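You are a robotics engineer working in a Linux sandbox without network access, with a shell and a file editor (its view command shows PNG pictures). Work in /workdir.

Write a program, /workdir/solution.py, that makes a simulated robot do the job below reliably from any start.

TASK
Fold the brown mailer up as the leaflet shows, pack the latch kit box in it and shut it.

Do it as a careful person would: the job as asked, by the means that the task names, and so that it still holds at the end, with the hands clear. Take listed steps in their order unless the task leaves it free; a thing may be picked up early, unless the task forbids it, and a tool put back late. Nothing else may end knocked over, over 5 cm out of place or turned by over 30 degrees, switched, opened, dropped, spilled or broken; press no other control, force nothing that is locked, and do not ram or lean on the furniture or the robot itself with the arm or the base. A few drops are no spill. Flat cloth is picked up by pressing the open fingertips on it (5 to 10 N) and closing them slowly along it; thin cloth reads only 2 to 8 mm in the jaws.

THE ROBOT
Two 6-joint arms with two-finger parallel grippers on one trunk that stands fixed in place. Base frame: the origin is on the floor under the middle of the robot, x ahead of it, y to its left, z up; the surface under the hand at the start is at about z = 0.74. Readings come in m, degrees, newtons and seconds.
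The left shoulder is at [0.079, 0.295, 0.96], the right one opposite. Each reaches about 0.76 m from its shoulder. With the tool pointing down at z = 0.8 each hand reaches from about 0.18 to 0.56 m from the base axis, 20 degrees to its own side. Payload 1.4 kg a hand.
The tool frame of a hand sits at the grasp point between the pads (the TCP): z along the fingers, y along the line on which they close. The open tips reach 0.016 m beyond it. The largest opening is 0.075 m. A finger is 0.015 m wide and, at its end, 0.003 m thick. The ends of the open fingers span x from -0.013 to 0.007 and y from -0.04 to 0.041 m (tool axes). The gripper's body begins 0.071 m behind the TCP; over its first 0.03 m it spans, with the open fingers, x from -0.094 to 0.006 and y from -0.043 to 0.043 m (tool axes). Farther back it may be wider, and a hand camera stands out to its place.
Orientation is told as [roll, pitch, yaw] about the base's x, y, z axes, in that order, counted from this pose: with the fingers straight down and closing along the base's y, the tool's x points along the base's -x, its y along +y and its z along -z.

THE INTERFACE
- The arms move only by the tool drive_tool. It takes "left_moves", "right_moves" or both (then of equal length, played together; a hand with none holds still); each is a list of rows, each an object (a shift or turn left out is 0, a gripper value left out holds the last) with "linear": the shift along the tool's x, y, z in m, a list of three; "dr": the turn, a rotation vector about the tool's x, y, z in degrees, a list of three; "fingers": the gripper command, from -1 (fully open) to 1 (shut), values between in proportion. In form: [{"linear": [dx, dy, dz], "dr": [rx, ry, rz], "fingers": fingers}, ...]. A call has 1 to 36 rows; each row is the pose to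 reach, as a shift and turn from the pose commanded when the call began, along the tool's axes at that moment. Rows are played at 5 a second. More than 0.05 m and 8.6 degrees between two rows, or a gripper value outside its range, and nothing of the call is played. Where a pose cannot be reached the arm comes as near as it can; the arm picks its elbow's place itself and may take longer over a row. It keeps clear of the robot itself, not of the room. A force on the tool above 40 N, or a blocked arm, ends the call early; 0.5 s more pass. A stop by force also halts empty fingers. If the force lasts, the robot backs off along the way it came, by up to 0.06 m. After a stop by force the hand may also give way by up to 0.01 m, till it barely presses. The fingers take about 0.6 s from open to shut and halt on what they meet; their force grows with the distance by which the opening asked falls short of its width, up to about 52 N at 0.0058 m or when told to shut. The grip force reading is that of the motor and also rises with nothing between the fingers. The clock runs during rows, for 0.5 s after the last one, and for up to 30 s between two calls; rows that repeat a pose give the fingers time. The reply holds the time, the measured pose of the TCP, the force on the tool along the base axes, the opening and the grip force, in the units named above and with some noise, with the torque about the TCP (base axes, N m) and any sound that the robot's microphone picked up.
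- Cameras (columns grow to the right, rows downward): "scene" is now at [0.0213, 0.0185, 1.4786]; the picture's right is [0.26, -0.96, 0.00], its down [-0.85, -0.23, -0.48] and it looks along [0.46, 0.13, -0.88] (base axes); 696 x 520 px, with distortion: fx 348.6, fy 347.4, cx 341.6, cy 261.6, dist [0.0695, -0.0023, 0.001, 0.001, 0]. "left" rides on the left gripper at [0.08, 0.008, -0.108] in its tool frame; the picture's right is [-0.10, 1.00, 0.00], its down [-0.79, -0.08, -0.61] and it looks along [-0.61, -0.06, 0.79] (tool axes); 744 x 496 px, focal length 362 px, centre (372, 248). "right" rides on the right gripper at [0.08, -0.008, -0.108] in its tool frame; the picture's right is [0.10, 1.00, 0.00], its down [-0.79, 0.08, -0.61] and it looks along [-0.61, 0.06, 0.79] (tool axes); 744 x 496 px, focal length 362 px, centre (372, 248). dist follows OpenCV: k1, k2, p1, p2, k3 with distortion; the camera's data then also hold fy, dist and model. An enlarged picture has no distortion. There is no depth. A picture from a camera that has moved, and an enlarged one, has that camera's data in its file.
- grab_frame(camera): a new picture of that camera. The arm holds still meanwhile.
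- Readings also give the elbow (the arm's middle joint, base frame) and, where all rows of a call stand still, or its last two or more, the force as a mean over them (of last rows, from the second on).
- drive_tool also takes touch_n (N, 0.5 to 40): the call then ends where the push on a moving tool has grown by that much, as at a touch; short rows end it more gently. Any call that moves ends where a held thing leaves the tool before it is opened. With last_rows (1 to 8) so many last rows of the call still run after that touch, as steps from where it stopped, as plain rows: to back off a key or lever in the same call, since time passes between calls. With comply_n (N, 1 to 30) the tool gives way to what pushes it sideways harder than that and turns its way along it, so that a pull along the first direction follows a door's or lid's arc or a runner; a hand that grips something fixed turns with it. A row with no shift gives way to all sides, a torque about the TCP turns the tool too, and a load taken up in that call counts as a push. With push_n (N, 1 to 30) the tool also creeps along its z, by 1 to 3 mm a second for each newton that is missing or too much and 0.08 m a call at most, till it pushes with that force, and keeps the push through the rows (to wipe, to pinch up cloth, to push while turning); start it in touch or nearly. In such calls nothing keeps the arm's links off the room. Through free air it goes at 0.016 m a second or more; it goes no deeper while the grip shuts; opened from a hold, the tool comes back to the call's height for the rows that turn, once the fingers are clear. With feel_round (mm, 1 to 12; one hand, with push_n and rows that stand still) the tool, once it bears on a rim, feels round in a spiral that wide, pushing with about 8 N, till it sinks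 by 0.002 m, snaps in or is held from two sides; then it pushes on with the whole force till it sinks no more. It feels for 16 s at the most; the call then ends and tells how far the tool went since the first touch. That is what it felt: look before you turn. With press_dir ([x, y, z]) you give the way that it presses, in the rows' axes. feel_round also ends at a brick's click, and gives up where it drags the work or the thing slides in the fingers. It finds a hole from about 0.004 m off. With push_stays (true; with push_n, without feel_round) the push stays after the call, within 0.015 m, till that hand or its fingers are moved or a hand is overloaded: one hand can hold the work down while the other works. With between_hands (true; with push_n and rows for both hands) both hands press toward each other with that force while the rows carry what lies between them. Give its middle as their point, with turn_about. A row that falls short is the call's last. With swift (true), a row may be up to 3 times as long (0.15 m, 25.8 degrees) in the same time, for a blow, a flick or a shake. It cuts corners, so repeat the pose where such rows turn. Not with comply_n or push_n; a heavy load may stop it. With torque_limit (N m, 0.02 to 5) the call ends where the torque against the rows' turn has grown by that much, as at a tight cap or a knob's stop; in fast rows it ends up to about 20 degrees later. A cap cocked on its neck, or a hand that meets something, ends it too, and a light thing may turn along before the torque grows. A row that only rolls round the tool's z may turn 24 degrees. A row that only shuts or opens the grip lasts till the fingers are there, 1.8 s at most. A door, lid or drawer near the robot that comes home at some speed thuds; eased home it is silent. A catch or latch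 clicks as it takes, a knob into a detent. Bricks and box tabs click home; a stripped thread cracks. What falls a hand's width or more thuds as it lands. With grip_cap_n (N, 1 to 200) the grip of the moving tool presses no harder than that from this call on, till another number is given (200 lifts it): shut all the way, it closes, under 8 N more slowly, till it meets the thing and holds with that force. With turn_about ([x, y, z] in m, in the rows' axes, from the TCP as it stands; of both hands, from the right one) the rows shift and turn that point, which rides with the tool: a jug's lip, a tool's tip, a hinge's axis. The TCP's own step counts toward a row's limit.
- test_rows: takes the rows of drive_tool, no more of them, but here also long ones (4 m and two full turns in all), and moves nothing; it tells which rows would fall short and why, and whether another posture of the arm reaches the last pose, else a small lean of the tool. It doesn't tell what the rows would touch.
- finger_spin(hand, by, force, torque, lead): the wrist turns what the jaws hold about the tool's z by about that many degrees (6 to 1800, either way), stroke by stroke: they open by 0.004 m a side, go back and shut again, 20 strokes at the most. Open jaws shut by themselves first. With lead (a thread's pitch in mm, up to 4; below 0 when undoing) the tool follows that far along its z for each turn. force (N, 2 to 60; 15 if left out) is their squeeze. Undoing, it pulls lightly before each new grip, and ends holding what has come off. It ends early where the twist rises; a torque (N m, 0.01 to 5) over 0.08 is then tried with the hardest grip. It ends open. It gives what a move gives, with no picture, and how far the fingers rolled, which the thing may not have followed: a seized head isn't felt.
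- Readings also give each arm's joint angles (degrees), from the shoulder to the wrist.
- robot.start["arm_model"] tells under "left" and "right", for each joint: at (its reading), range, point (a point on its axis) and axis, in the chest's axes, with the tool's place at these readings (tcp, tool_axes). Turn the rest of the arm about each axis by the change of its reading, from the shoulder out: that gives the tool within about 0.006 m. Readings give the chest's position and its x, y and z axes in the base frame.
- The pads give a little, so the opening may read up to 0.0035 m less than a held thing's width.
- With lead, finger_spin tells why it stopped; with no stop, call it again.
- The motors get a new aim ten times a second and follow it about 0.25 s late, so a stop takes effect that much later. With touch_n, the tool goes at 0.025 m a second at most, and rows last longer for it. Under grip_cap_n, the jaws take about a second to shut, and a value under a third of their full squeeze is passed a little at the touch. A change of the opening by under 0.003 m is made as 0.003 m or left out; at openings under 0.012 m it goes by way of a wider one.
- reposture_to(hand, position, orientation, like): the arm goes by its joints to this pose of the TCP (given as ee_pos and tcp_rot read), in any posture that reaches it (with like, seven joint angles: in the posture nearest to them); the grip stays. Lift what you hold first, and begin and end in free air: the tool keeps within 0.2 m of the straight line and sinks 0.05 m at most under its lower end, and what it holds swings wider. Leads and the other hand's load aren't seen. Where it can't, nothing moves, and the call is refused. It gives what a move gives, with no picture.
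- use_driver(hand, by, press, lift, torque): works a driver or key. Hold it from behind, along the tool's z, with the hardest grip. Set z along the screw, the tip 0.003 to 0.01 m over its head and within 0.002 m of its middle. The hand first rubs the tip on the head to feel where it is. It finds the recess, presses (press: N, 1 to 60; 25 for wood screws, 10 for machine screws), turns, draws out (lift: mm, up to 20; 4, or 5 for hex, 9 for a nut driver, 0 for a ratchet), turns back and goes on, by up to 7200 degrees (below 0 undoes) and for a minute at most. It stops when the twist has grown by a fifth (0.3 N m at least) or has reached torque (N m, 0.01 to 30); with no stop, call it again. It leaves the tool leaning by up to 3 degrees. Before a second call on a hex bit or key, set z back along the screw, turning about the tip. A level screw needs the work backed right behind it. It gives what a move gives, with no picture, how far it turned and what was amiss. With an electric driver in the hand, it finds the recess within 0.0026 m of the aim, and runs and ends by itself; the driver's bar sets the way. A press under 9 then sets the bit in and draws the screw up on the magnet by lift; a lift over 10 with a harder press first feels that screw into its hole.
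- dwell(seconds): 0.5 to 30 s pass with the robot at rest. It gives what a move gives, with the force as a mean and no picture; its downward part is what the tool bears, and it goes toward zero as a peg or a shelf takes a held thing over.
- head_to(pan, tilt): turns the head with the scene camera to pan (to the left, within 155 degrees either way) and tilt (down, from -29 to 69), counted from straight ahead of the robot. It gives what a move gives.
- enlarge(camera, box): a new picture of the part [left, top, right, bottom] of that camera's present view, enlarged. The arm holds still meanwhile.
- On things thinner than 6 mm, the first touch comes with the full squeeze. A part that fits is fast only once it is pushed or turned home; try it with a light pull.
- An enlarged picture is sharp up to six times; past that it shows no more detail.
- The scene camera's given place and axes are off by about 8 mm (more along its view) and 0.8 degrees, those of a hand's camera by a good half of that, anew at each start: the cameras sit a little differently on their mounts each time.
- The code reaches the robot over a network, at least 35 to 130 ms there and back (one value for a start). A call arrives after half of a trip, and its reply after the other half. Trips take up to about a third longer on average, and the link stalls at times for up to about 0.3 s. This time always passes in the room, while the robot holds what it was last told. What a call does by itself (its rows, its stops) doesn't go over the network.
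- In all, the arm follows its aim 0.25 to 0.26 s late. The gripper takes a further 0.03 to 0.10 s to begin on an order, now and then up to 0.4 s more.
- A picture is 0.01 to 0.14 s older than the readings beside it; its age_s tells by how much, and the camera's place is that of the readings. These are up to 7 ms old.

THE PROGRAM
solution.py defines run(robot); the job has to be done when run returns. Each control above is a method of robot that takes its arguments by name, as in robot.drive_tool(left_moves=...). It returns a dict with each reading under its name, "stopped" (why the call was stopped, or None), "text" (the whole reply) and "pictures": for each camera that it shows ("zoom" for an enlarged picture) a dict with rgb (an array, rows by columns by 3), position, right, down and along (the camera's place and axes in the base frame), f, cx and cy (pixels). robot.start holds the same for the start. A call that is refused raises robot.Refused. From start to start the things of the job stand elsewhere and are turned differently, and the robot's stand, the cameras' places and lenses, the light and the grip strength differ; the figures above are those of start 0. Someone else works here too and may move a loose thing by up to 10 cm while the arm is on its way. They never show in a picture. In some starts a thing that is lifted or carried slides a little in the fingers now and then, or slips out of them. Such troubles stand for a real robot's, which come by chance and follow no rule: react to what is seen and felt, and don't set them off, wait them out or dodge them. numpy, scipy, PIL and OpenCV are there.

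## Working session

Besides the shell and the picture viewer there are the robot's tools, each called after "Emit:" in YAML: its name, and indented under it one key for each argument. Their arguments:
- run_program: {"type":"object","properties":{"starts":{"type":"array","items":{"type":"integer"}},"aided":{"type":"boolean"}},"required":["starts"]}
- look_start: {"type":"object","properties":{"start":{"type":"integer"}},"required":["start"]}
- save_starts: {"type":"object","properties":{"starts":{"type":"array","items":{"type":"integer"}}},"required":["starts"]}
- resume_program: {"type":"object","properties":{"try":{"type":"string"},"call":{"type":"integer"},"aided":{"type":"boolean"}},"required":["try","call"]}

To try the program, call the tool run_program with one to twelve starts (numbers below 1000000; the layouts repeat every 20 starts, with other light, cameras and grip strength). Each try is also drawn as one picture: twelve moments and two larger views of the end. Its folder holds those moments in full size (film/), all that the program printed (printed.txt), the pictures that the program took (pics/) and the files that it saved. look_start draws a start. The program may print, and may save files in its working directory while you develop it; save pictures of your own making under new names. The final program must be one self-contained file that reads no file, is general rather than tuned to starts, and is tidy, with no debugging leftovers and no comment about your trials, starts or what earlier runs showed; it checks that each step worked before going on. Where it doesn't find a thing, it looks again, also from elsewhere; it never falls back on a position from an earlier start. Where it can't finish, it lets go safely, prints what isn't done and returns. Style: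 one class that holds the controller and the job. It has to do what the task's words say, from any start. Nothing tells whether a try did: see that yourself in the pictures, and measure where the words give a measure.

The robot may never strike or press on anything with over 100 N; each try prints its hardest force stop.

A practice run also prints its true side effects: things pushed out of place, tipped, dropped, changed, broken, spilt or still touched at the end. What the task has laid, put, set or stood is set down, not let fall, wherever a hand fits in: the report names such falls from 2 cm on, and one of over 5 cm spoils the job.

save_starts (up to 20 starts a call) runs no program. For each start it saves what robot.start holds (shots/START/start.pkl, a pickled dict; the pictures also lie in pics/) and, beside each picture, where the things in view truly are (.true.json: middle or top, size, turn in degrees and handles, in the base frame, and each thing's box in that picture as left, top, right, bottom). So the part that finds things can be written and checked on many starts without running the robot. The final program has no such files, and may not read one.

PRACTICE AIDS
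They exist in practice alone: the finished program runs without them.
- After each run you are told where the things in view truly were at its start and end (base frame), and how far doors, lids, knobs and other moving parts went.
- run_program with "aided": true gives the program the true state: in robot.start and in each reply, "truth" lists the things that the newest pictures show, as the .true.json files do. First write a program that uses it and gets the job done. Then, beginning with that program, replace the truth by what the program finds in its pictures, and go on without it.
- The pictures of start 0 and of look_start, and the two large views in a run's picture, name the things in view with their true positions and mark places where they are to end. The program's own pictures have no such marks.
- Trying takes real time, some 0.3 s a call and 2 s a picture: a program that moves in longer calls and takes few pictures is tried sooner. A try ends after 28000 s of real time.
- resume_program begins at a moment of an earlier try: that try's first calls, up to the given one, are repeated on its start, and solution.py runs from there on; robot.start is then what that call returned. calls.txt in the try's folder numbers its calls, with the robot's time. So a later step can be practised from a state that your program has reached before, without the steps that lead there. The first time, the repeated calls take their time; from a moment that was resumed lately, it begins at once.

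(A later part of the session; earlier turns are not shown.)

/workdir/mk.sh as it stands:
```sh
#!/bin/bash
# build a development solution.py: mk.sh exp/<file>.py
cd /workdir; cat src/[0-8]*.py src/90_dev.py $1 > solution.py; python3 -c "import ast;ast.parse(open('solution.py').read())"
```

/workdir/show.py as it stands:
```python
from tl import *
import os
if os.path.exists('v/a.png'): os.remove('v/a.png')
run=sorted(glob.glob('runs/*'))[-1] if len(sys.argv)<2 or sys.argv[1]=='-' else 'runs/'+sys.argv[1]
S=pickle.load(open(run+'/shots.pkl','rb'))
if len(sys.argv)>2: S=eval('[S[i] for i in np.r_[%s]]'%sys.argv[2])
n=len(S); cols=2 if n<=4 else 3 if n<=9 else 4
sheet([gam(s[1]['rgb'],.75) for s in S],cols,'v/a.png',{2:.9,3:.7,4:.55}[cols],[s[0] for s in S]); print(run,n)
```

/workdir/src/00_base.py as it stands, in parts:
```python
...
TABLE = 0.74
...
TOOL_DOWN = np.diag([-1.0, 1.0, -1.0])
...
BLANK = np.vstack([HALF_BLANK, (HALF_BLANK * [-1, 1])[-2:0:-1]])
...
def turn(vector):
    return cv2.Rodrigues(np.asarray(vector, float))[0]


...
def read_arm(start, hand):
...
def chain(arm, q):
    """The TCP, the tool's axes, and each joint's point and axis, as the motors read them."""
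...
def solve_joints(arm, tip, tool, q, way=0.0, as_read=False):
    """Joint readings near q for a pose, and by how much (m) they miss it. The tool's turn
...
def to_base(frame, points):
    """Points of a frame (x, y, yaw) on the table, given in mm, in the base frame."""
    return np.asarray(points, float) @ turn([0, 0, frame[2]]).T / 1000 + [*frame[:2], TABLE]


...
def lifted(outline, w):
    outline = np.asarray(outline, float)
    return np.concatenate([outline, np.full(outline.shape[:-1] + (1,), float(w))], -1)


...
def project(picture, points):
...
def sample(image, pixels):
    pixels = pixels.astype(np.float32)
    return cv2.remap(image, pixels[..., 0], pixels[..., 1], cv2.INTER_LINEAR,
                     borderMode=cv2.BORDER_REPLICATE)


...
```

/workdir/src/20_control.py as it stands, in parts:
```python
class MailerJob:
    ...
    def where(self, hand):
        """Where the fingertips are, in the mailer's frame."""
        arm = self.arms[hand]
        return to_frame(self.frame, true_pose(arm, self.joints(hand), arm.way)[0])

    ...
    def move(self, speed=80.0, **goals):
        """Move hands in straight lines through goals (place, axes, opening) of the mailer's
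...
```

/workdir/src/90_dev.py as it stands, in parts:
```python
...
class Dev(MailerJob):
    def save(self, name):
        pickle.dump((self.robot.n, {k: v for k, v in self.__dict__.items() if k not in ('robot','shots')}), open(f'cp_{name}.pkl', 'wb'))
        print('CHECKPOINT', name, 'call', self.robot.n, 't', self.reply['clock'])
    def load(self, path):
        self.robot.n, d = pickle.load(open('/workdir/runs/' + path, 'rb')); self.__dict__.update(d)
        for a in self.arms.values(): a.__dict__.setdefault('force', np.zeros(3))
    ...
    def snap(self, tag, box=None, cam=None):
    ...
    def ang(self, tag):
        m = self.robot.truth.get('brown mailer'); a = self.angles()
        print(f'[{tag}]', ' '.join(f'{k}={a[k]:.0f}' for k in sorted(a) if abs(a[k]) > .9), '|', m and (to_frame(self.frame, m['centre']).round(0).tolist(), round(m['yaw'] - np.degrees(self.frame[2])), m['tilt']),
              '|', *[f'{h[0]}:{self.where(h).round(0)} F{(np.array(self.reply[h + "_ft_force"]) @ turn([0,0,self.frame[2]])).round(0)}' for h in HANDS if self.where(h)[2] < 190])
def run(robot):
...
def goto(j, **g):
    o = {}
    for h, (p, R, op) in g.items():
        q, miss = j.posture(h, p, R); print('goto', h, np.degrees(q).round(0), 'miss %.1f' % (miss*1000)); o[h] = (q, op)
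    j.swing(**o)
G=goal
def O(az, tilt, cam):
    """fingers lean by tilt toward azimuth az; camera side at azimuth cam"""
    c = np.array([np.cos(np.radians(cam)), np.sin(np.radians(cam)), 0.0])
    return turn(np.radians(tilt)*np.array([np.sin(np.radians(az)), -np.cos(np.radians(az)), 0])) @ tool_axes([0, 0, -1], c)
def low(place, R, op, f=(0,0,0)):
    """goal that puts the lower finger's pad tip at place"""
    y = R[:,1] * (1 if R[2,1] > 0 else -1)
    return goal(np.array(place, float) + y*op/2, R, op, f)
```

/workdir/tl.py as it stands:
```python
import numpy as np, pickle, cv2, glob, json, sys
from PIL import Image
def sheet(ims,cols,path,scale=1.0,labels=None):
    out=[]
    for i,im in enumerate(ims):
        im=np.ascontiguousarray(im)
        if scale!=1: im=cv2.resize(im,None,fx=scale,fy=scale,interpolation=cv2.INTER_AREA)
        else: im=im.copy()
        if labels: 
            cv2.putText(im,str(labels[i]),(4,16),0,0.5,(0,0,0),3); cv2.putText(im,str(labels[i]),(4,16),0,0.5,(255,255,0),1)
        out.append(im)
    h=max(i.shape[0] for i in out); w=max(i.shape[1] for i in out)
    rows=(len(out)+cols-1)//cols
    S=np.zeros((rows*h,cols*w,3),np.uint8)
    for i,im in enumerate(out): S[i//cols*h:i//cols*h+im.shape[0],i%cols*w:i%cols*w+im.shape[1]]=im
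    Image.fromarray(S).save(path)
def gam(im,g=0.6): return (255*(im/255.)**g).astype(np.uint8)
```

Emit:
resume_program:
  try: "007_start12"
  call: 47
  aided: true

```text
start 12: the program ran to its end; ended at 105 s after 33 calls; force stops 0; side effects: spares mailer is still touched; picture: runs/015_start12/film.png
truly, at the start (base frame, m): brown mailer middle [0.387, 0.031, 0.741], turned -98.0 degrees; latch kit box middle [0.384, -0.291, 0.754], turned -95.0 degrees; brown mailer inside top [0.391, 0.03, 0.743], turned -98.0 degrees; brown mailer left front ear middle [0.316, 0.159, 0.741], turned to -0.0 degrees (shut 90.0, open 0.0); brown mailer front wall middle [0.298, 0.044, 0.741], turned to 0.0 degrees (shut 90.0, open 0.0); brown mailer left outer wall middle [0.405, 0.154, 0.741], turned to -0.0 degrees (shut 90.0, open 0.0); brown mailer left wall top middle [0.411, 0.189, 0.741], turned to 0.0 degrees (shut 90.0, open 0.0); brown mailer left inner wall middle [0.416, 0.223, 0.741], turned to 0.0 degrees (shut 90.0, open 0.0); brown mailer left back ear middle [0.492, 0.132, 0.741], turned to 0.0 degrees (shut 90.0, open 0.0); brown mailer back wall middle [0.477, 0.017, 0.741], turned to -0.0 degrees (shut 90.0, open 0.0); brown mailer right front ear middle [0.282, -0.071, 0.741], turned to -0.0 degrees (shut 90.0, open 0.0); brown mailer right outer wall middle [0.369, -0.093, 0.741], turned to -0.0 degrees (shut 90.0, open 0.0); brown mailer right wall top middle [0.363, -0.127, 0.741], turned to 0.0 degrees (shut 90.0, open 0.0); brown mailer right back ear middle [0.458, -0.097, 0.741], turned to 0.0 degrees (shut 90.0, open 0.0); brown mailer left lid wing middle [0.581, 0.108, 0.741], turned to 0.0 degrees (shut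 90.0, open 0.0); brown mailer lid middle [0.564, 0.004, 0.741], turned to -0.0 degrees (shut 90.0, open 0.0)
truly, at the end (base frame, m): brown mailer middle [0.385, 0.03, 0.741], turned -97.0 degrees; latch kit box middle [0.384, -0.291, 0.754], turned -95.0 degrees; brown mailer inside top [0.389, 0.029, 0.743], turned -97.0 degrees; brown mailer left front ear middle [0.311, 0.156, 0.742], turned to 1.0 degrees (shut 90.0, open 0.0); brown mailer right outer wall middle [0.369, -0.094, 0.741], turned to 0.0 degrees (shut 90.0, open 0.0); brown mailer left wall top middle [0.405, 0.188, 0.742], turned to -0.0 degrees (shut 90.0, open 0.0); brown mailer left inner wall middle [0.409, 0.222, 0.742], turned to -0.0 degrees (shut 90.0, open 0.0); brown mailer left outer wall middle [0.401, 0.154, 0.742], turned to 0.0 degrees (shut 90.0, open 0.0); brown mailer right wall top middle [0.365, -0.129, 0.742], turned to -0.0 degrees (shut 90.0, open 0.0); brown mailer right front ear middle [0.282, -0.074, 0.742], turned to 0.0 degrees (shut 90.0, open 0.0); brown mailer right back ear middle [0.459, -0.097, 0.741], turned to 0.0 degrees (shut 90.0, open 0.0); brown mailer front wall middle [0.296, 0.041, 0.742], turned to 0.1 degrees (shut 90.0, open 0.0); brown mailer back wall middle [0.475, 0.018, 0.741], turned to 0.0 degrees (shut 90.0, open 0.0); brown mailer right inner wall middle [0.361, -0.163, 0.742], turned to -0.0 degrees (shut 90.0, open 0.0); brown mailer left back ear middle [0.488, 0.134, 0.742], turned to 0.0 degrees (shut 90.0, open 0.0); brown mailer right lid wing middle [0.551, -0.097, 0.741], turned to 0.0 degrees (shut 90.0, open 0.0)
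truly, parts that move: brown mailer left front ear turns from 90 (shut) to 0 (open) degrees: -0 at the start, -0 to 1.5 on the way, 1 at the end; brown mailer front wall turns from 90 (shut) to 0 (open) degrees: 0 at the start, 0 to 0.1 on the way, 0.1 at the end; brown mailer left outer wall turns from 90 (shut) to 0 (open) degrees: -0 at the start, -0 to -0 on the way, 0 at the end; brown mailer left wall top turns from 90 (shut) to 0 (open) degrees: 0 at the start, 0 to 0 on the way, -0 at the end; brown mailer left inner wall turns from 90 (shut) to 0 (open) degrees: 0 at the start, 0 to 0 on the way, -0 at the end; brown mailer left back ear turns from 90 (shut) to 0 (open) degrees: 0 at the start, 0 to 0 on the way, 0 at the end; brown mailer back wall turns from 90 (shut) to 0 (open) degrees: -0 at the start, -0 to -0 on the way, 0 at the end; brown mailer right front ear turns from 90 (shut) to 0 (open) degrees: -0 at the start, -0 to -0 on the way, 0 at the end
[ 2.  0. 14.]
[o50F1 lift]  | ([-8.0, -5.0, 1.0], 1, 0) | l:[-126.  -91.   22.] F[-0. -0. -1.] r:[55. -3.  1.] F[ 1.  1. 13.]
[o50F1 off]  | ([-8.0, -5.0, 1.0], 1, 0) | l:[-151.  -88.   27.] F[ 2. -3.  0.] r:[55. -3.  1.] F[ 2.  1. 12.]
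[o56F1 down]  | ([-8.0, -5.0, 1.0], 1, 0) | l:[-145.  -91.   19.] F[-1. -2.  4.] r:[55. -3.  1.] F[ 0.  0. 12.]
[o56F1 push]  | ([-8.0, -5.0, 1.0], 1, 0) | l:[-137.  -88.   19.] F[-4.  1.  2.] r:[55. -3.  1.] F[ 2.  0. 13.]
[o56F1 in]  | ([-8.0, -5.0, 1.0], 1, 0) | l:[-132.  -87.   19.] F[-6. -1.  3.] r:[55. -3.  1.] F[ 3.  0. 14.]
[o56F1 lift]  | ([-8.0, -5.0, 1.0], 1, 0) | l:[-129.  -89.   23.] F[-1.  1. -2.] r:[55. -3.  1.] F[ 2.  1. 13.]
[o56F1 off]  | ([-8.0, -5.0, 1.0], 1, 0) | l:[-153.  -87.   29.] F[ 1. -1. -0.] r:[55. -3.  1.] F[ 2. -1. 13.]
[o56F3 down]  | ([-8.0, -5.0, 1.0], 1, 0) | l:[-145.  -90.   18.] F[-1. -2.  6.] r:[55. -3.  1.] F[ 1. -0. 13.]
[o56F3 push]  | ([-8.0, -5.0, 1.0], 1, 0) | l:[-138.  -88.   18.] F[-7.  2.  6.] r:[55. -3.  1.] F[ 1.  1. 12.]
[o56F3 in]  | ([-8.0, -5.0, 1.0], 1, 0) | l:[-132.  -86.   18.] F[-6.  2.  4.] r:[55. -3.  1.] F[ 3.  0. 15.]
[o56F3 lift]  | ([-8.0, -6.0, 1.0], 2, 0) | l:[-128.  -89.   23.] F[-1. -0. -2.] r:[55. -3.  1.] F[ 1.  0. 13.]
[o56F3 off]  | ([-8.0, -6.0, 1.0], 2, 0) | l:[-153.  -87.   30.] F[ 0. -1.  1.] r:[55. -3.  1.] F[ 3.  0. 13.]
[o62F1 down]  | ([-8.0, -6.0, 1.0], 2, 0) | l:[-142.  -91.   29.] F[-1. -2.  3.] r:[55. -3.  1.] F[ 0.  1. 12.]
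[o62F1 push]  | ([-8.0, -6.0, 1.0], 2, 0) | l:[-131.  -90.   29.] F[-0.  1.  0.] r:[55. -3.  1.] F[ 2.  0. 12.]
[o62F1 in]  | ([-8.0, -6.0, 1.0], 2, 0) | l:[-128.  -87.   29.] F[-5.  1.  2.] r:[55. -3.  1.] F[ 1.  1. 12.]
[o62F1 lift] eLF=2 | ([-8.0, -6.0, 1.0], 2, 0) | l:[-127.  -90.   33.] F[-3.  1. -1.] r:[55. -3.  1.] F[ 2. -0. 13.]
[o62F1 off] eLF=1 | ([-8.0, -6.0, 1.0], 2, 0) | l:[-150.  -87.   39.] F[ 1. -2. -0.] r:[55. -3.  1.] F[ 3.  0. 13.]
[o62F3 down] eLF=1 | ([-8.0, -6.0, 1.0], 2, 0) | l:[-142.  -91.   29.] F[-1. -2.  6.] r:[55. -3.  1.] F[ 0.  0. 12.]
[o62F3 push] eLF=1 | ([-8.0, -6.0, 1.0], 2, 0) | l:[-136.  -89.   28.] F[-6.  0.  5.] r:[55. -3.  1.] F[ 0.  0. 13.]
[o62F3 in] eLF=1 | ([-8.0, -6.0, 1.0], 2, 0) | l:[-128.  -87.   28.] F[-6.  1.  4.] r:[55. -3.  1.] F[ 0.  1. 11.]
[o62F3 lift] eLF=1 | ([-8.0, -6.0, 1.0], 2, 0) | l:[-127.  -90.   33.] F[-3. -0. -1.] r:[55. -3.  1.] F[ 2.  0. 14.]
[o62F3 off] eLF=1 | ([-8.0, -6.0, 1.0], 2, 0) | l:[-151.  -87.   38.] F[ 1. -1.  2.] r:[55. -3.  1.] F[ 1.  0. 12.]
```

```bash
cd /workdir && cut -c1-130 $(ls -d runs/* | tail -1)/printed.txt | head -10
```

```text
goto right [ 32.  24. 109.  21.  55. -42.] miss 0.0
goto left [ -9.  35. 109.  59.  37. -28.] miss 0.0
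[o50F1 down]  | ([-9.0, -4.0, 1.0], 1, 0) | l:[-142.  -89.   17.] F[-1.  0.  4.] r:[54. -3.  1.] F[ 0.  0. 12.]
[o50F1 push]  | ([-9.0, -4.0, 1.0], 1, 0) | l:[-134.  -88.   17.] F[-5.  2.  2.] r:[54. -3.  1.] F[ 0. -0. 12.]
[o50F1 in]  | ([-8.0, -5.0, 1.0], 1, 0) | l:[-130.  -85.   17.] F[-5. -1.  3.] r:[55. -3.  1.] F[ 2.  0. 14.]
[o50F1 lift]  | ([-8.0, -5.0, 1.0], 1, 0) | l:[-126.  -91.   22.] F[-0. -0. -1.] r:[55. -3.  1.] F[ 1.  1. 13.]
[o50F1 off]  | ([-8.0, -5.0, 1.0], 1, 0) | l:[-151.  -88.   27.] F[ 2. -3.  0.] r:[55. -3.  1.] F[ 2.  1. 12.]
[o56F1 down]  | ([-8.0, -5.0, 1.0], 1, 0) | l:[-145.  -91.   19.] F[-1. -2.  4.] r:[55. -3.  1.] F[ 0.  0. 12.]
[o56F1 push]  | ([-8.0, -5.0, 1.0], 1, 0) | l:[-137.  -88.   19.] F[-4.  1.  2.] r:[55. -3.  1.] F[ 2.  0. 13.]
[o56F1 in]  | ([-8.0, -5.0, 1.0], 1, 0) | l:[-132.  -87.   19.] F[-6. -1.  3.] r:[55. -3.  1.] F[ 3.  0. 14.]
```

```bash
cd /workdir && cat > exp/s4.py <<'E'
def experiment(j):
    j.load('007_start12/cp_cal.pkl')
    H=O(180,45,0); L=O(0,20,-90); f=(0,0,-12); op=30; F=3
    goto(j,right=((70,0,100),H,0),left=((-235,0,100),L,0))
    j.move(right=[G((70,0,10),H)])
    j.move(speed=30,right=[G((70,0,3.5),H),G((70,0,3.5),H,0,f)])
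    j.move(left=[low((-240,0,30),L,op),low((-232,0,8),L,op)])
    j.move(speed=20,left=[low((-232,0,1),L,op,(0,0,-1)),low((-224,0,1),L,op,(0,0,-1)),low((-224,0,1),L,op,(F,0,-1))]); j.ang('push')
    for h in (8,20,30,40,50):
        j.move(speed=15,left=[low((-223.5+h*h/200,0,h),L,op,(F,0,1))]); j.ang(f'lift{h}')
    j.move(left=[low((-245,0,50),L,op)]); j.snap('off')
    L=O(0,55,-90); op=40
    j.move(left=[low((-245,0,10),L,op)])
    j.move(speed=20,left=[low((-235,0,2),L,op,(0,0,-1)),low((-205,0,2),L,op,(0,0,-1))]); j.ang('under')
    j.move(speed=30,left=[low((-190,0,45),L,op)]); j.snap('up45')
    j.move(speed=30,left=[low((-160,0,75),L,op)]); j.snap('up75')
    j.move(speed=60,left=[low((-200,0,45),L,op),low((-250,0,30),L,op)]); j.snap('off')
    j.save('side')
    L=O(0,50,-90)
    def pt(a):
        t=np.radians(a); return (-93.2-45*np.cos(t)-3*np.sin(t),0,1.4+45*np.sin(t)-3*np.cos(t))
    j.move(speed=60,left=[G((-250,0,8),L),G((-200,0,8),L),G(pt(30),L)]); j.ang('30')
    last=30
    for a in (50,70,90,110,130):
        j.move(speed=40,left=[G(pt(b),L) for b in range(last,a+1,10)]); j.snap(f'to{a}')
        last=max(20,a-70)
        j.move(speed=40,left=[G(pt(b),L) for b in range(a-10,last-1,-10)]); j.ang(f'back{a}')
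    for k in range(2):
        j.reply=j.robot.dwell(seconds=20); j.snap('dwell')
E
./mk.sh exp/s4.py
```

```text
(no output)
```

Emit:
resume_program:
  try: "007_start12"
  call: 47
  aided: true

```text
start 12: the program ran to its end; ended at 161 s after 40 calls; force stops 0; side effects: spares mailer is still touched; picture: runs/016_start12/film.png
truly, at the start (base frame, m): brown mailer middle [0.387, 0.031, 0.741], turned -98.0 degrees; latch kit box middle [0.384, -0.291, 0.754], turned -95.0 degrees; brown mailer inside top [0.391, 0.03, 0.743], turned -98.0 degrees; brown mailer left front ear middle [0.316, 0.159, 0.741], turned to -0.0 degrees (shut 90.0, open 0.0); brown mailer front wall middle [0.298, 0.044, 0.741], turned to 0.0 degrees (shut 90.0, open 0.0); brown mailer left outer wall middle [0.405, 0.154, 0.741], turned to -0.0 degrees (shut 90.0, open 0.0); brown mailer left wall top middle [0.411, 0.189, 0.741], turned to 0.0 degrees (shut 90.0, open 0.0); brown mailer left inner wall middle [0.416, 0.223, 0.741], turned to 0.0 degrees (shut 90.0, open 0.0); brown mailer left back ear middle [0.492, 0.132, 0.741], turned to 0.0 degrees (shut 90.0, open 0.0); brown mailer back wall middle [0.477, 0.017, 0.741], turned to -0.0 degrees (shut 90.0, open 0.0); brown mailer right front ear middle [0.282, -0.071, 0.741], turned to -0.0 degrees (shut 90.0, open 0.0); brown mailer right outer wall middle [0.369, -0.093, 0.741], turned to -0.0 degrees (shut 90.0, open 0.0); brown mailer right wall top middle [0.363, -0.127, 0.741], turned to 0.0 degrees (shut 90.0, open 0.0); brown mailer right back ear middle [0.458, -0.097, 0.741], turned to 0.0 degrees (shut 90.0, open 0.0); brown mailer left lid wing middle [0.581, 0.108, 0.741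], turned to 0.0 degrees (shut 90.0, open 0.0); brown mailer lid middle [0.564, 0.004, 0.741], turned to -0.0 degrees (shut 90.0, open 0.0)
truly, at the end (base frame, m): brown mailer middle [0.387, 0.031, 0.741], turned -99.0 degrees; latch kit box middle [0.384, -0.291, 0.754], turned -95.0 degrees; brown mailer inside top [0.391, 0.031, 0.743], turned -99.0 degrees; brown mailer left outer wall middle [0.406, 0.155, 0.742], turned to 0.0 degrees (shut 90.0, open 0.0); brown mailer right outer wall middle [0.369, -0.092, 0.741], turned to 0.0 degrees (shut 90.0, open 0.0); brown mailer left wall top middle [0.411, 0.189, 0.742], turned to -0.0 degrees (shut 90.0, open 0.0); brown mailer left inner wall middle [0.416, 0.223, 0.741], turned to 0.0 degrees (shut 90.0, open 0.0); brown mailer right wall top middle [0.364, -0.127, 0.742], turned to -0.0 degrees (shut 90.0, open 0.0); brown mailer right front ear middle [0.282, -0.071, 0.742], turned to 0.0 degrees (shut 90.0, open 0.0); brown mailer left back ear middle [0.493, 0.133, 0.742], turned to -0.0 degrees (shut 90.0, open 0.0); brown mailer right back ear middle [0.458, -0.097, 0.742], turned to 0.0 degrees (shut 90.0, open 0.0); brown mailer left front ear middle [0.316, 0.159, 0.742], turned to -0.0 degrees (shut 90.0, open 0.0); brown mailer right inner wall middle [0.359, -0.161, 0.742], turned to -0.0 degrees (shut 90.0, open 0.0); brown mailer front wall middle [0.298, 0.045, 0.742], turned to 0.0 degrees (shut 90.0, open 0.0); brown mailer back wall middle [0.477, 0.018, 0.741], turned to 0.0 degrees (shut 90.0, open 0.0); brown mailer left lid wing middle [0.581, 0.109, 0.742], turned to -0.0 degrees (shut 90.0, open 0.0)
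truly, parts that move: brown mailer left front ear turns from 90 (shut) to 0 (open) degrees: -0 at the start, -0 to -0 on the way, -0 at the end; brown mailer front wall turns from 90 (shut) to 0 (open) degrees: 0 at the start, 0 to 0 on the way, 0 at the end; brown mailer left outer wall turns from 90 (shut) to 0 (open) degrees: -0 at the start, -0 to 6.8 on the way, 0 at the end; brown mailer left wall top turns from 90 (shut) to 0 (open) degrees: 0 at the start, 0 to 6.2 on the way, -0 at the end; brown mailer left inner wall turns from 90 (shut) to 0 (open) degrees: 0 at the start, 0 to 5.7 on the way, 0 at the end; brown mailer left back ear turns from 90 (shut) to 0 (open) degrees: 0 at the start, 0 to 0 on the way, -0 at the end; brown mailer back wall turns from 90 (shut) to 0 (open) degrees: -0 at the start, -0 to -0 on the way, 0 at the end; brown mailer right front ear turns from 90 (shut) to 0 (open) degrees: -0 at the start, -0 to -0 on the way, 0 at the end
oL=2 | ([-9.0, -4.0, 1.0], 1, 0) | l:[-210.   -3.   12.] F[-4. -0. -1.] r:[75. -4.  0.] F[ 1. -0. 14.]
[lift20] iL=3 oL=5 tL=4 | ([-9.0, -4.0, 1.0], 1, 0) | l:[-208.   -3.   26.] F[-4.  0. -1.] r:[75. -4.  0.] F[ 1. -0. 14.]
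[lift30] iL=6 oL=7 tL=6 | ([-9.0, -4.0, 1.0], 1, 0) | l:[-206.   -3.   36.] F[-3. -0. -1.] r:[75. -4.  0.] F[-0. -0. 14.]
[lift40]  | ([-9.0, -4.0, 1.0], 1, 0) | l:[-189.   -2.   48.] F[ 0. -1. -1.] r:[75. -4.  0.] F[ 1. -0. 14.]
[lift50]  | ([-9.0, -4.0, 1.0], 1, 0) | l:[-185.   -3.   58.] F[ 1.  0. -1.] r:[75. -4.  0.] F[ 1. -0. 13.]
[off]  | ([-9.0, -4.0, 1.0], 1, 0) | l:[-229.    0.   55.] F[ 1. -4. -0.] r:[75. -4.  0.] F[ 1.  0. 13.]
[under]  | ([-9.0, -4.0, 1.0], 1, 0) | l:[-212.    4.   18.] F[-7.  1.  4.] r:[75. -4.  0.] F[ 1.  1. 13.]
[up45]  | ([-9.0, -4.0, 1.0], 1, 0) | l:[-180.   -3.   57.] F[-1.  0. -1.] r:[75. -4.  0.] F[ 1.  0. 14.]
[up75]  | ([-9.0, -4.0, 1.0], 1, 0) | l:[-150.   -1.   88.] F[-1.  0. -1.] r:[75. -4.  0.] F[ 0.  0. 14.]
[off]  | ([-9.0, -4.0, 1.0], 1, 0) | l:[-237.    1.   47.] F[ 2. -3.  1.] r:[75. -4.  0.] F[ 1.  0. 14.]
CHECKPOINT side call 67 t 95.1
[30]  | ([-9.0, -4.0, 1.0], 1, 0) | l:[-136.   -2.   19.] F[ 1.  2. -1.] r:[75. -4.  0.] F[ 1. -0. 14.]
[to50]  | ([-9.0, -4.0, 1.0], 1, 0) | l:[-126.   -3.   31.] F[ 0.  1. -1.] r:[75. -4.  0.] F[ 1. -1. 14.]
[back50]  | ([-9.0, -4.0, 1.0], 1, 0) | l:[-136.    2.   14.] F[ 1. -1. -0.] r:[75. -4.  0.] F[ 1.  0. 13.]
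[to70]  | ([-9.0, -4.0, 1.0], 1, 0) | l:[-114.   -2.   39.] F[-2.  2. -1.] r:[75. -4.  0.] F[ 0. -0. 14.]
[back70]  | ([-9.0, -4.0, 1.0], 1, 0) | l:[-136.    1.   15.] F[ 1. -3.  1.] r:[75. -4.  0.] F[ 1. -1. 14.]
[to90]  | ([-9.0, -4.0, 1.0], 1, 0) | l:[-98.  -2.  43.] F[-0.  2. -1.] r:[75. -4.  0.] F[-0. -0. 14.]
[back90]  | ([-9.0, -4.0, 1.0], 1, 0) | l:[-136.    3.   15.] F[ 0.  1. -0.] r:[75. -4.  0.] F[-0. -1. 14.]
[to110]  | ([-9.0, -4.0, 1.0], 1, 0) | l:[-82.  -2.  41.] F[ 0.  2. -1.] r:[75. -4.  0.] F[ 0.  0. 14.]
[back110]  | ([-9.0, -4.0, 1.0], 1, 0) | l:[-128.    0.   29.] F[ 1. -3.  1.] r:[75. -4.  0.] F[ 2.  0. 14.]
[to130]  | ([-9.0, -4.0, 1.0], 1, 0) | l:[-68.  -2.  37.] F[ 0. -1.  0.] r:[75. -4.  0.] F[ 0.  0. 13.]
[back130]  | ([-9.0, -4.0, 1.0], 1, 0) | l:[-117.   -0.   39.] F[ 1. -2.  1.] r:[75. -4.  0.] F[ 1.  0. 13.]
[dwell]  | ([-9.0, -4.0, 1.0], 0, 0) | l:[-118.    1.   39.] F[0. 0. 0.] r:[75. -4.  0.] F[ 1.  0. 14.]
[dwell]  | ([-9.0, -4.0, 1.0], 0, 0) | l:[-118.    1.   39.] F[1. 0. 1.] r:[75. -4.  0.] F[ 0.  1. 13.]
```

```bash
cd /workdir && cut -c1-110 $(ls -d runs/* | tail -1)/printed.txt | head -14; python3 show.py -
```

```text
goto right [ 30.  16. 123.   6.  55. -42.] miss 0.0
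goto left [ -3.  39.  84.  61.  69. -12.] miss 0.0
[push]  | ([-9.0, -4.0, 1.0], 1, 0) | l:[-210.   -2.    7.] F[-2.  2.  1.] r:[75. -4.  0.] F[ 1. -0. 14.]
[lift8] oL=2 | ([-9.0, -4.0, 1.0], 1, 0) | l:[-210.   -3.   12.] F[-4. -0. -1.] r:[75. -4.  0.] F[ 1. -0. 14.]
[lift20] iL=3 oL=5 tL=4 | ([-9.0, -4.0, 1.0], 1, 0) | l:[-208.   -3.   26.] F[-4.  0. -1.] r:[75. -4.  0.] F[ 
[lift30] iL=6 oL=7 tL=6 | ([-9.0, -4.0, 1.0], 1, 0) | l:[-206.   -3.   36.] F[-3. -0. -1.] r:[75. -4.  0.] F[-
[lift40]  | ([-9.0, -4.0, 1.0], 1, 0) | l:[-189.   -2.   48.] F[ 0. -1. -1.] r:[75. -4.  0.] F[ 1. -0. 14.]
[lift50]  | ([-9.0, -4.0, 1.0], 1, 0) | l:[-185.   -3.   58.] F[ 1.  0. -1.] r:[75. -4.  0.] F[ 1. -0. 13.]
[off]  | ([-9.0, -4.0, 1.0], 1, 0) | l:[-229.    0.   55.] F[ 1. -4. -0.] r:[75. -4.  0.] F[ 1.  0. 13.]
[under]  | ([-9.0, -4.0, 1.0], 1, 0) | l:[-212.    4.   18.] F[-7.  1.  4.] r:[75. -4.  0.] F[ 1.  1. 13.]
[up45]  | ([-9.0, -4.0, 1.0], 1, 0) | l:[-180.   -3.   57.] F[-1.  0. -1.] r:[75. -4.  0.] F[ 1.  0. 14.]
[up75]  | ([-9.0, -4.0, 1.0], 1, 0) | l:[-150.   -1.   88.] F[-1.  0. -1.] r:[75. -4.  0.] F[ 0.  0. 14.]
[off]  | ([-9.0, -4.0, 1.0], 1, 0) | l:[-237.    1.   47.] F[ 2. -3.  1.] r:[75. -4.  0.] F[ 1.  0. 14.]
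CHECKPOINT side call 67 t 95.1
runs/016_start12 11
```

```bash
cd /workdir && sed -i "s/f'{k}={a\[k\]:.0f}' for k in sorted(a) if abs(a\[k\]) > .9/f'{k}={a[k]:.{int(abs(a[k])<10)}f}' for k in sorted(a) if abs(a[k]) > .4/" src/90_dev.py && sed -i "s/m and (to_frame(self.frame, m\['centre'\]).round(0).tolist(), round(m\['yaw'\] - np.degrees(self.frame\[2\])), m\['tilt'\])/m and '%.0f %.0f %.0f y%.0f t%.0f' % (*to_frame(self.frame, m['centre']), m['yaw'] - np.degrees(self.frame[2]), m['tilt'])/" src/90_dev.py && python3 - <<'E'
s=open('/workdir/src/90_dev.py').read()
s=s.replace("""f'{h[0]}:{self.where(h).round(0)} F{(np.array(self.reply[h + "_ft_force"]) @ turn([0,0,self.frame[2]])).round(0)}'""","""'%s:%.0f %.0f %.0f F(%.0f %.0f %.0f)' % (h[0], *self.where(h), *(np.array(self.reply[h + "_ft_force"]) @ turn([0,0,self.frame[2]])))""")
open('/workdir/src/90_dev.py','w').write(s)
E
cat > exp/s5.py <<'E'
def experiment(j):
    j.load('007_start12/cp_cal.pkl')
    H=O(180,45,0); L=O(0,10,-90); f=(0,0,-16); op=40
    goto(j,right=((70,0,100),H,0),left=((-235,0,100),L,0))
    j.move(right=[G((70,0,10),H)])
    j.move(speed=30,right=[G((70,0,3.5),H),G((70,0,3.5),H,0,f)])
    def at(h,F):
        a=h/100
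        return low((-223.5+h*h/230,0,h+1),O(0,10-np.degrees(a)*.3,-90),op,(F*np.cos(a*.6),0,-F*np.sin(a*.6)+min(h/5,1)))
    for F,top in ((3,15),(4,25),(6,40),(6,60)):
        j.move(left=[low((-240,0,30),L,op),low((-232,0,8),L,op)])
        j.move(speed=20,left=[low((-232,0,1),L,op,(0,0,-2)),low((-224,0,1),L,op,(0,0,-2)),low((-224,0,1),L,op,(F,0,-2))]); j.ang('push')
        j.move(speed=20,left=[at(h,F) for h in range(5,top+1,5)]); j.ang(f'lift{top}')
        j.move(speed=20,left=[at(h,F) for h in range(top-5,top//2-1,-5)]); j.ang(f'half')
        j.move(speed=20,left=[at(h,1+(F-1)*h/top*2) for h in range(top//10*5,0,-5)]+[at(5,0),low((-235,0,6),L,op)]); j.ang(f'off')
    L=O(0,55,-90); op=40
    j.move(left=[low((-245,0,10),L,op)])
    j.move(speed=20,left=[low((-235,0,2),L,op,(0,0,-1)),low((-205,0,2),L,op,(0,0,-1))]); j.ang('under')
    j.move(speed=30,left=[low((-190,0,45),L,op)]); j.snap('up45')
    j.move(speed=30,left=[low((-160,0,75),L,op)]); j.snap('up75')
    j.move(speed=60,left=[low((-200,0,45),L,op),low((-250,0,30),L,op)]); j.snap('off')
    j.save('side')
E
./mk.sh exp/s5.py
```

```text
(no output)
```

Emit:
resume_program:
  try: "007_start12"
  call: 47
  aided: true

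```text
start 12: the program ran to its end; ended at 134 s after 31 calls; force stops 0; side effects: spares mailer is still touched; picture: runs/017_start12/film.png
truly, at the start (base frame, m): brown mailer middle [0.387, 0.031, 0.741], turned -98.0 degrees; latch kit box middle [0.384, -0.291, 0.754], turned -95.0 degrees; brown mailer inside top [0.391, 0.03, 0.743], turned -98.0 degrees; brown mailer left front ear middle [0.316, 0.159, 0.741], turned to -0.0 degrees (shut 90.0, open 0.0); brown mailer front wall middle [0.298, 0.044, 0.741], turned to 0.0 degrees (shut 90.0, open 0.0); brown mailer left outer wall middle [0.405, 0.154, 0.741], turned to -0.0 degrees (shut 90.0, open 0.0); brown mailer left wall top middle [0.411, 0.189, 0.741], turned to 0.0 degrees (shut 90.0, open 0.0); brown mailer left inner wall middle [0.416, 0.223, 0.741], turned to 0.0 degrees (shut 90.0, open 0.0); brown mailer left back ear middle [0.492, 0.132, 0.741], turned to 0.0 degrees (shut 90.0, open 0.0); brown mailer back wall middle [0.477, 0.017, 0.741], turned to -0.0 degrees (shut 90.0, open 0.0); brown mailer right front ear middle [0.282, -0.071, 0.741], turned to -0.0 degrees (shut 90.0, open 0.0); brown mailer right outer wall middle [0.369, -0.093, 0.741], turned to -0.0 degrees (shut 90.0, open 0.0); brown mailer right wall top middle [0.363, -0.127, 0.741], turned to 0.0 degrees (shut 90.0, open 0.0); brown mailer right back ear middle [0.458, -0.097, 0.741], turned to 0.0 degrees (shut 90.0, open 0.0); brown mailer left lid wing middle [0.581, 0.108, 0.741], turned to 0.0 degrees (shut 90.0, open 0.0); brown mailer lid middle [0.564, 0.004, 0.741], turned to -0.0 degrees (shut 90.0, open 0.0)
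truly, at the end (base frame, m): brown mailer middle [0.387, 0.031, 0.741], turned -99.0 degrees; latch kit box middle [0.384, -0.291, 0.754], turned -95.0 degrees; brown mailer inside top [0.391, 0.03, 0.743], turned -99.0 degrees; brown mailer right outer wall middle [0.369, -0.093, 0.742], turned to 0.1 degrees (shut 90.0, open 0.0); brown mailer left inner wall middle [0.416, 0.219, 0.769], turned to 1.3 degrees (shut 90.0, open 0.0); brown mailer right wall top middle [0.363, -0.127, 0.742], turned to -0.0 degrees (shut 90.0, open 0.0); brown mailer right front ear middle [0.282, -0.071, 0.742], turned to 0.0 degrees (shut 90.0, open 0.0); brown mailer left wall top middle [0.411, 0.187, 0.758], turned to 5.3 degrees (shut 90.0, open 0.0); brown mailer right back ear middle [0.458, -0.097, 0.742], turned to 0.0 degrees (shut 90.0, open 0.0); brown mailer right inner wall middle [0.358, -0.161, 0.742], turned to -0.0 degrees (shut 90.0, open 0.0); brown mailer front wall middle [0.298, 0.044, 0.742], turned to 0.0 degrees (shut 90.0, open 0.0); brown mailer back wall middle [0.477, 0.017, 0.741], turned to 0.0 degrees (shut 90.0, open 0.0); brown mailer left outer wall middle [0.406, 0.153, 0.749], turned to 13.7 degrees (shut 90.0, open 0.0); brown mailer left back ear middle [0.493, 0.132, 0.742], turned to 0.0 degrees (shut 90.0, open 0.0); brown mailer left front ear middle [0.317, 0.159, 0.742], turned to -0.0 degrees (shut 90.0, open 0.0); brown mailer right lid wing middle [0.55, -0.1, 0.741], turned to 0.0 degrees (shut 90.0, open 0.0)
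truly, parts that move: brown mailer left front ear turns from 90 (shut) to 0 (open) degrees: -0 at the start, -0 to -0 on the way, -0 at the end; brown mailer front wall turns from 90 (shut) to 0 (open) degrees: 0 at the start, 0 to 0 on the way, 0 at the end; brown mailer left outer wall turns from 90 (shut) to 0 (open) degrees: -0 at the start, -0 to 35 on the way, 13.7 at the end; brown mailer left wall top turns from 90 (shut) to 0 (open) degrees: 0 at the start, 0 to 15.4 on the way, 5.3 at the end; brown mailer left inner wall turns from 90 (shut) to 0 (open) degrees: 0 at the start, -0.9 to 12.1 on the way, 1.3 at the end; brown mailer left back ear turns from 90 (shut) to 0 (open) degrees: 0 at the start, 0 to 0 on the way, 0 at the end; brown mailer back wall turns from 90 (shut) to 0 (open) degrees: -0 at the start, -0 to -0 on the way, 0 at the end; brown mailer right front ear turns from 90 (shut) to 0 (open) degrees: -0 at the start, -0 to -0 on the way, 0 at the end
goto right [ 30.  16. 123.   6.  55. -42.] miss 0.0
goto left [ 1. 36. 86. 59. 78. -7.] miss 0.0
[push]  | -9 -4 1 y1 t0 | l:-204 -2 5 F(-3 -0 2) r:76 -5 -1 F(1 -0 18)
[lift15] iL=2.2 oL=3.8 tL=2.5 | -9 -4 1 y1 t0 | l:-202 -3 18 F(-3 -0 -0) r:76 -5 -1 F(-0 -0 18)
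[half] iL=2.2 oL=2.9 tL=2.5 | -9 -4 1 y1 t0 | l:-201 -2 17 F(-5 1 1) r:76 -5 -1 F(1 0 17)
[off] iL=1.3 oL=0.8 tL=1.3 | -9 -4 1 y1 t0 | l:-216 -1 10 F(0 -2 1) r:76 -5 -1 F(1 0 17)
[push] iL=1.3 oL=0.7 tL=1.3 | -9 -4 1 y1 t0 | l:-203 -1 5 F(-5 1 3) r:76 -5 -1 F(1 0 18)
[lift25] iL=5.4 oL=7.4 tL=5.9 | -9 -4 1 y1 t0 | l:-199 -2 28 F(-3 -2 -1) r:76 -5 -1 F(0 0 18)
[half] iL=5.4 oL=4.1 tL=5.6 | -9 -4 1 y1 t0 | l:-199 -1 21 F(-3 2 1) r:76 -5 -1 F(0 1 17)
[off] iL=1.3 oL=0.7 tL=1.2 | -9 -4 1 y1 t0 | l:-216 0 10 F(1 -1 0) r:76 -5 -1 F(1 1 18)
[push] iL=1.3 oL=0.6 tL=1.2 | -9 -4 1 y1 t0 | l:-202 -1 5 F(-7 1 4) r:76 -5 -1 F(1 1 18)
[lift40] iL=12 oL=7.4 tL=13 | -9 -4 1 y-0 t0 | l:-192 -2 41 F(-4 -1 0) r:76 -6 -1 F(0 0 16)
[half] iL=8.9 oL=2.9 tL=9.0 | -9 -4 1 y-0 t0 | l:-196 -2 25 F(-5 0 2) r:76 -5 -1 F(0 -0 18)
[off] iL=1.3 oL=0.7 tL=1.2 | -9 -4 1 y-0 t0 | l:-215 -0 10 F(-0 -3 -0) r:76 -6 -1 F(-0 1 17)
[push] iL=1.3 oL=0.6 tL=1.2 | -9 -4 1 y-0 t0 | l:-202 -1 5 F(-5 -0 2) r:76 -6 -1 F(1 1 17)
[lift60] iL=-0.7 tL=3.1 | -9 -4 1 y-0 t0 | l:-202 -1 59 F(0 0 -1) r:76 -6 -1 F(0 0 18)
[half] iL=-0.7 tL=3.1 | -9 -4 1 y-0 t0 | l:-170 -2 35 F(0 -0 1) r:76 -6 -1 F(0 -0 18)
[off] iL=-0.9 tL=2.8 | -9 -4 1 y-0 t0 | l:-213 -1 10 F(1 -2 0) r:76 -6 -1 F(0 1 18)
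[under] oL=0.8 tL=4.4 | -9 -4 1 y-0 t0 | l:-206 3 19 F(-4 1 2) r:76 -6 -1 F(1 0 18)
[up45] iL=10 oL=8.2 tL=15 | -9 -4 1 y-0 t0 | l:-191 -0 56 F(-6 1 0) r:76 -6 -1 F(1 0 18)
[up75] iL=7.2 oL=35 tL=12 | -9 -4 1 y-0 t0 | l:-157 -1 83 F(-2 1 -1) r:76 -6 -1 F(1 0 18)
[off] iL=1.3 oL=14 tL=5.3 | -9 -4 1 y-0 t0 | l:-238 0 46 F(1 -2 1) r:76 -6 -1 F(1 0 19)
CHECKPOINT side call 78 t 133.6
```

```bash
cd /workdir
cat > ov.py <<'E'
from tl import *
exec(open('src/00_base.py').read())
ims=[];lab=[]
for s in range(20):
    st=pickle.load(open(f'shots/{s}/start.pkl','rb')); p=st['pictures']['scene']
    c=.003
    y,x=np.meshgrid(np.arange(.7,-.5,-c),np.arange(.9,.1,-c))
    im=sample(p['rgb'],project(p,np.stack([x,y,np.full_like(x,TABLE)],-1))); im=gam(im,.7).copy()
    for gx in (.2,.3,.4,.5,.6,.7,.8): cv2.line(im,(0,int((.9-gx)/c)),(8,int((.9-gx)/c)),(255,0,0),1)
    P=lambda q:(int((.7-q[1])/c),int((.9-q[0])/c))
    cv2.polylines(im,[np.array([P(q) for q in to_base((.39,0.03,-np.pi/2),lifted(BLANK,0))])],True,(0,255,0),1)
    ims.append(im); lab.append(s)
sheet(ims,4,'v/a.png',1,lab)
E
python3 ov.py
```

```text
(no output)
```

View /workdir/v/a.png

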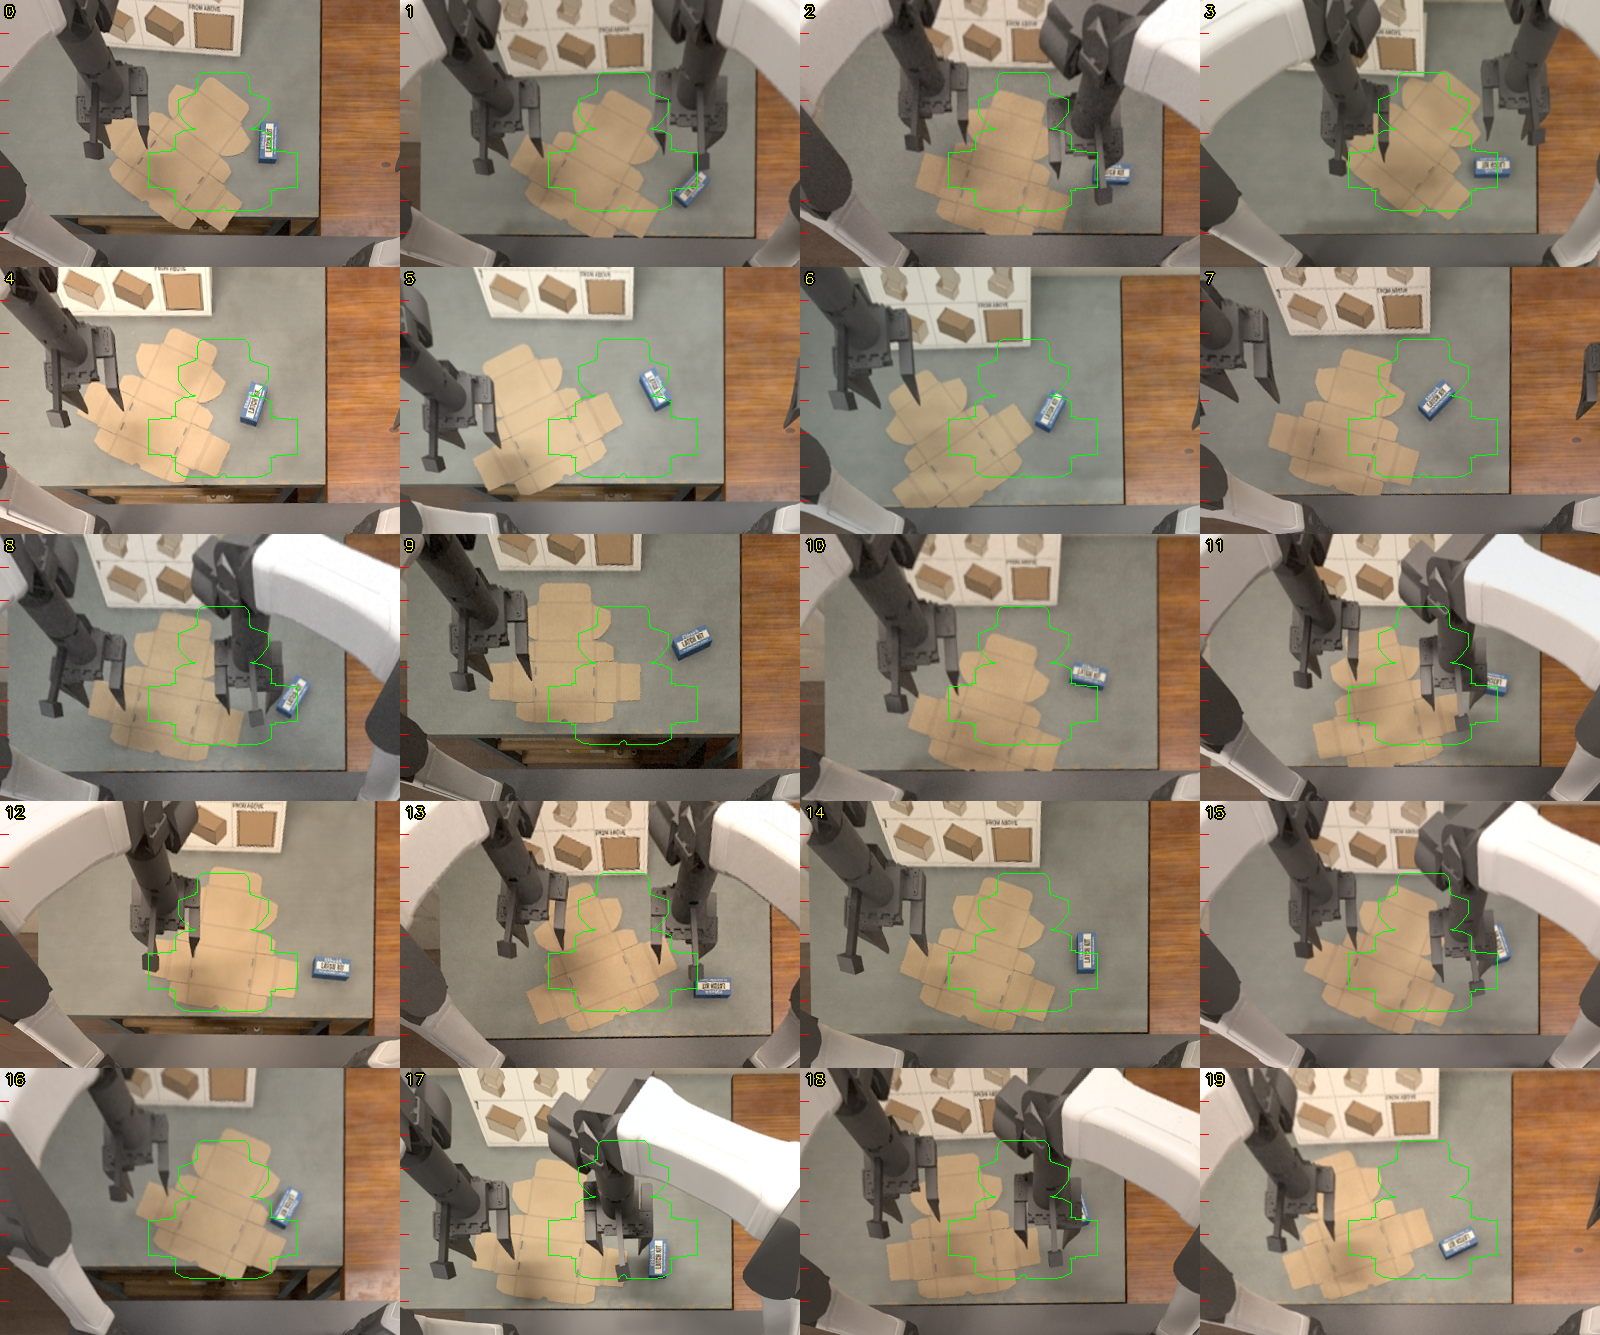

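```bash
cd /workdir && cat > geo.py <<'E'
"""offline geometry helpers: rough hand shapes, mailer panels, clearance"""
from tl import *
import glob
for f in sorted(glob.glob('src/[0-8]*.py')): exec(open(f).read())
np.set_printoptions(precision=1, suppress=True, linewidth=200)
START=pickle.load(open('shots/12/start.pkl','rb'))
def links(arm,q):
    R,s=np.eye(3),np.zeros(3); out=[]
    for i in range(6):
        p=R@arm.points[i]+s; R=R@turn(arm.axes[i]*(q[i]-arm.at[i])); s=p-R@arm.points[i]; out.append((R,s))
    return out
if __name__=='__main__':
    arm=read_arm(START,'left'); q,_=solve_joints(arm,np.array([.4,.3,.9]),TOOL_DOWN,arm.at,as_read=True)
    tcp,T,P,Ax=chain(arm,q); print(np.degrees(q)); print(((P-tcp)@T*1000)); print(Ax@T)
E
python3 geo.py; python3 - <<'E'
import sys; sys.path.insert(0,'/workdir')
import os; os.chdir('/workdir')
from tl import *
S=pickle.load(open('runs/017_start12/shots.pkl','rb'))
print([s[0] for s in S])
E
python3 show.py - 0,1
```

```text
[ 0.  26.5 90.1 63.4 90.   0. ]
[[ 339.9    0.2  -19.2]
 [ 319.9    0.2  -60.1]
 [ 202.     0.1 -296.3]
 [ -44.     0.  -240.3]
 [ -83.5   -0.1 -166.3]
 [ -44.    -0.  -131. ]]
[[ 0.  0.  1.]
 [-0.  1. -0.]
 [-0.  1. -0.]
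 [-0.  1. -0.]
 [-1. -0.  0.]
 [-0. -0. -1.]]
['up45', 'up75', 'off']
runs/017_start12 2
```

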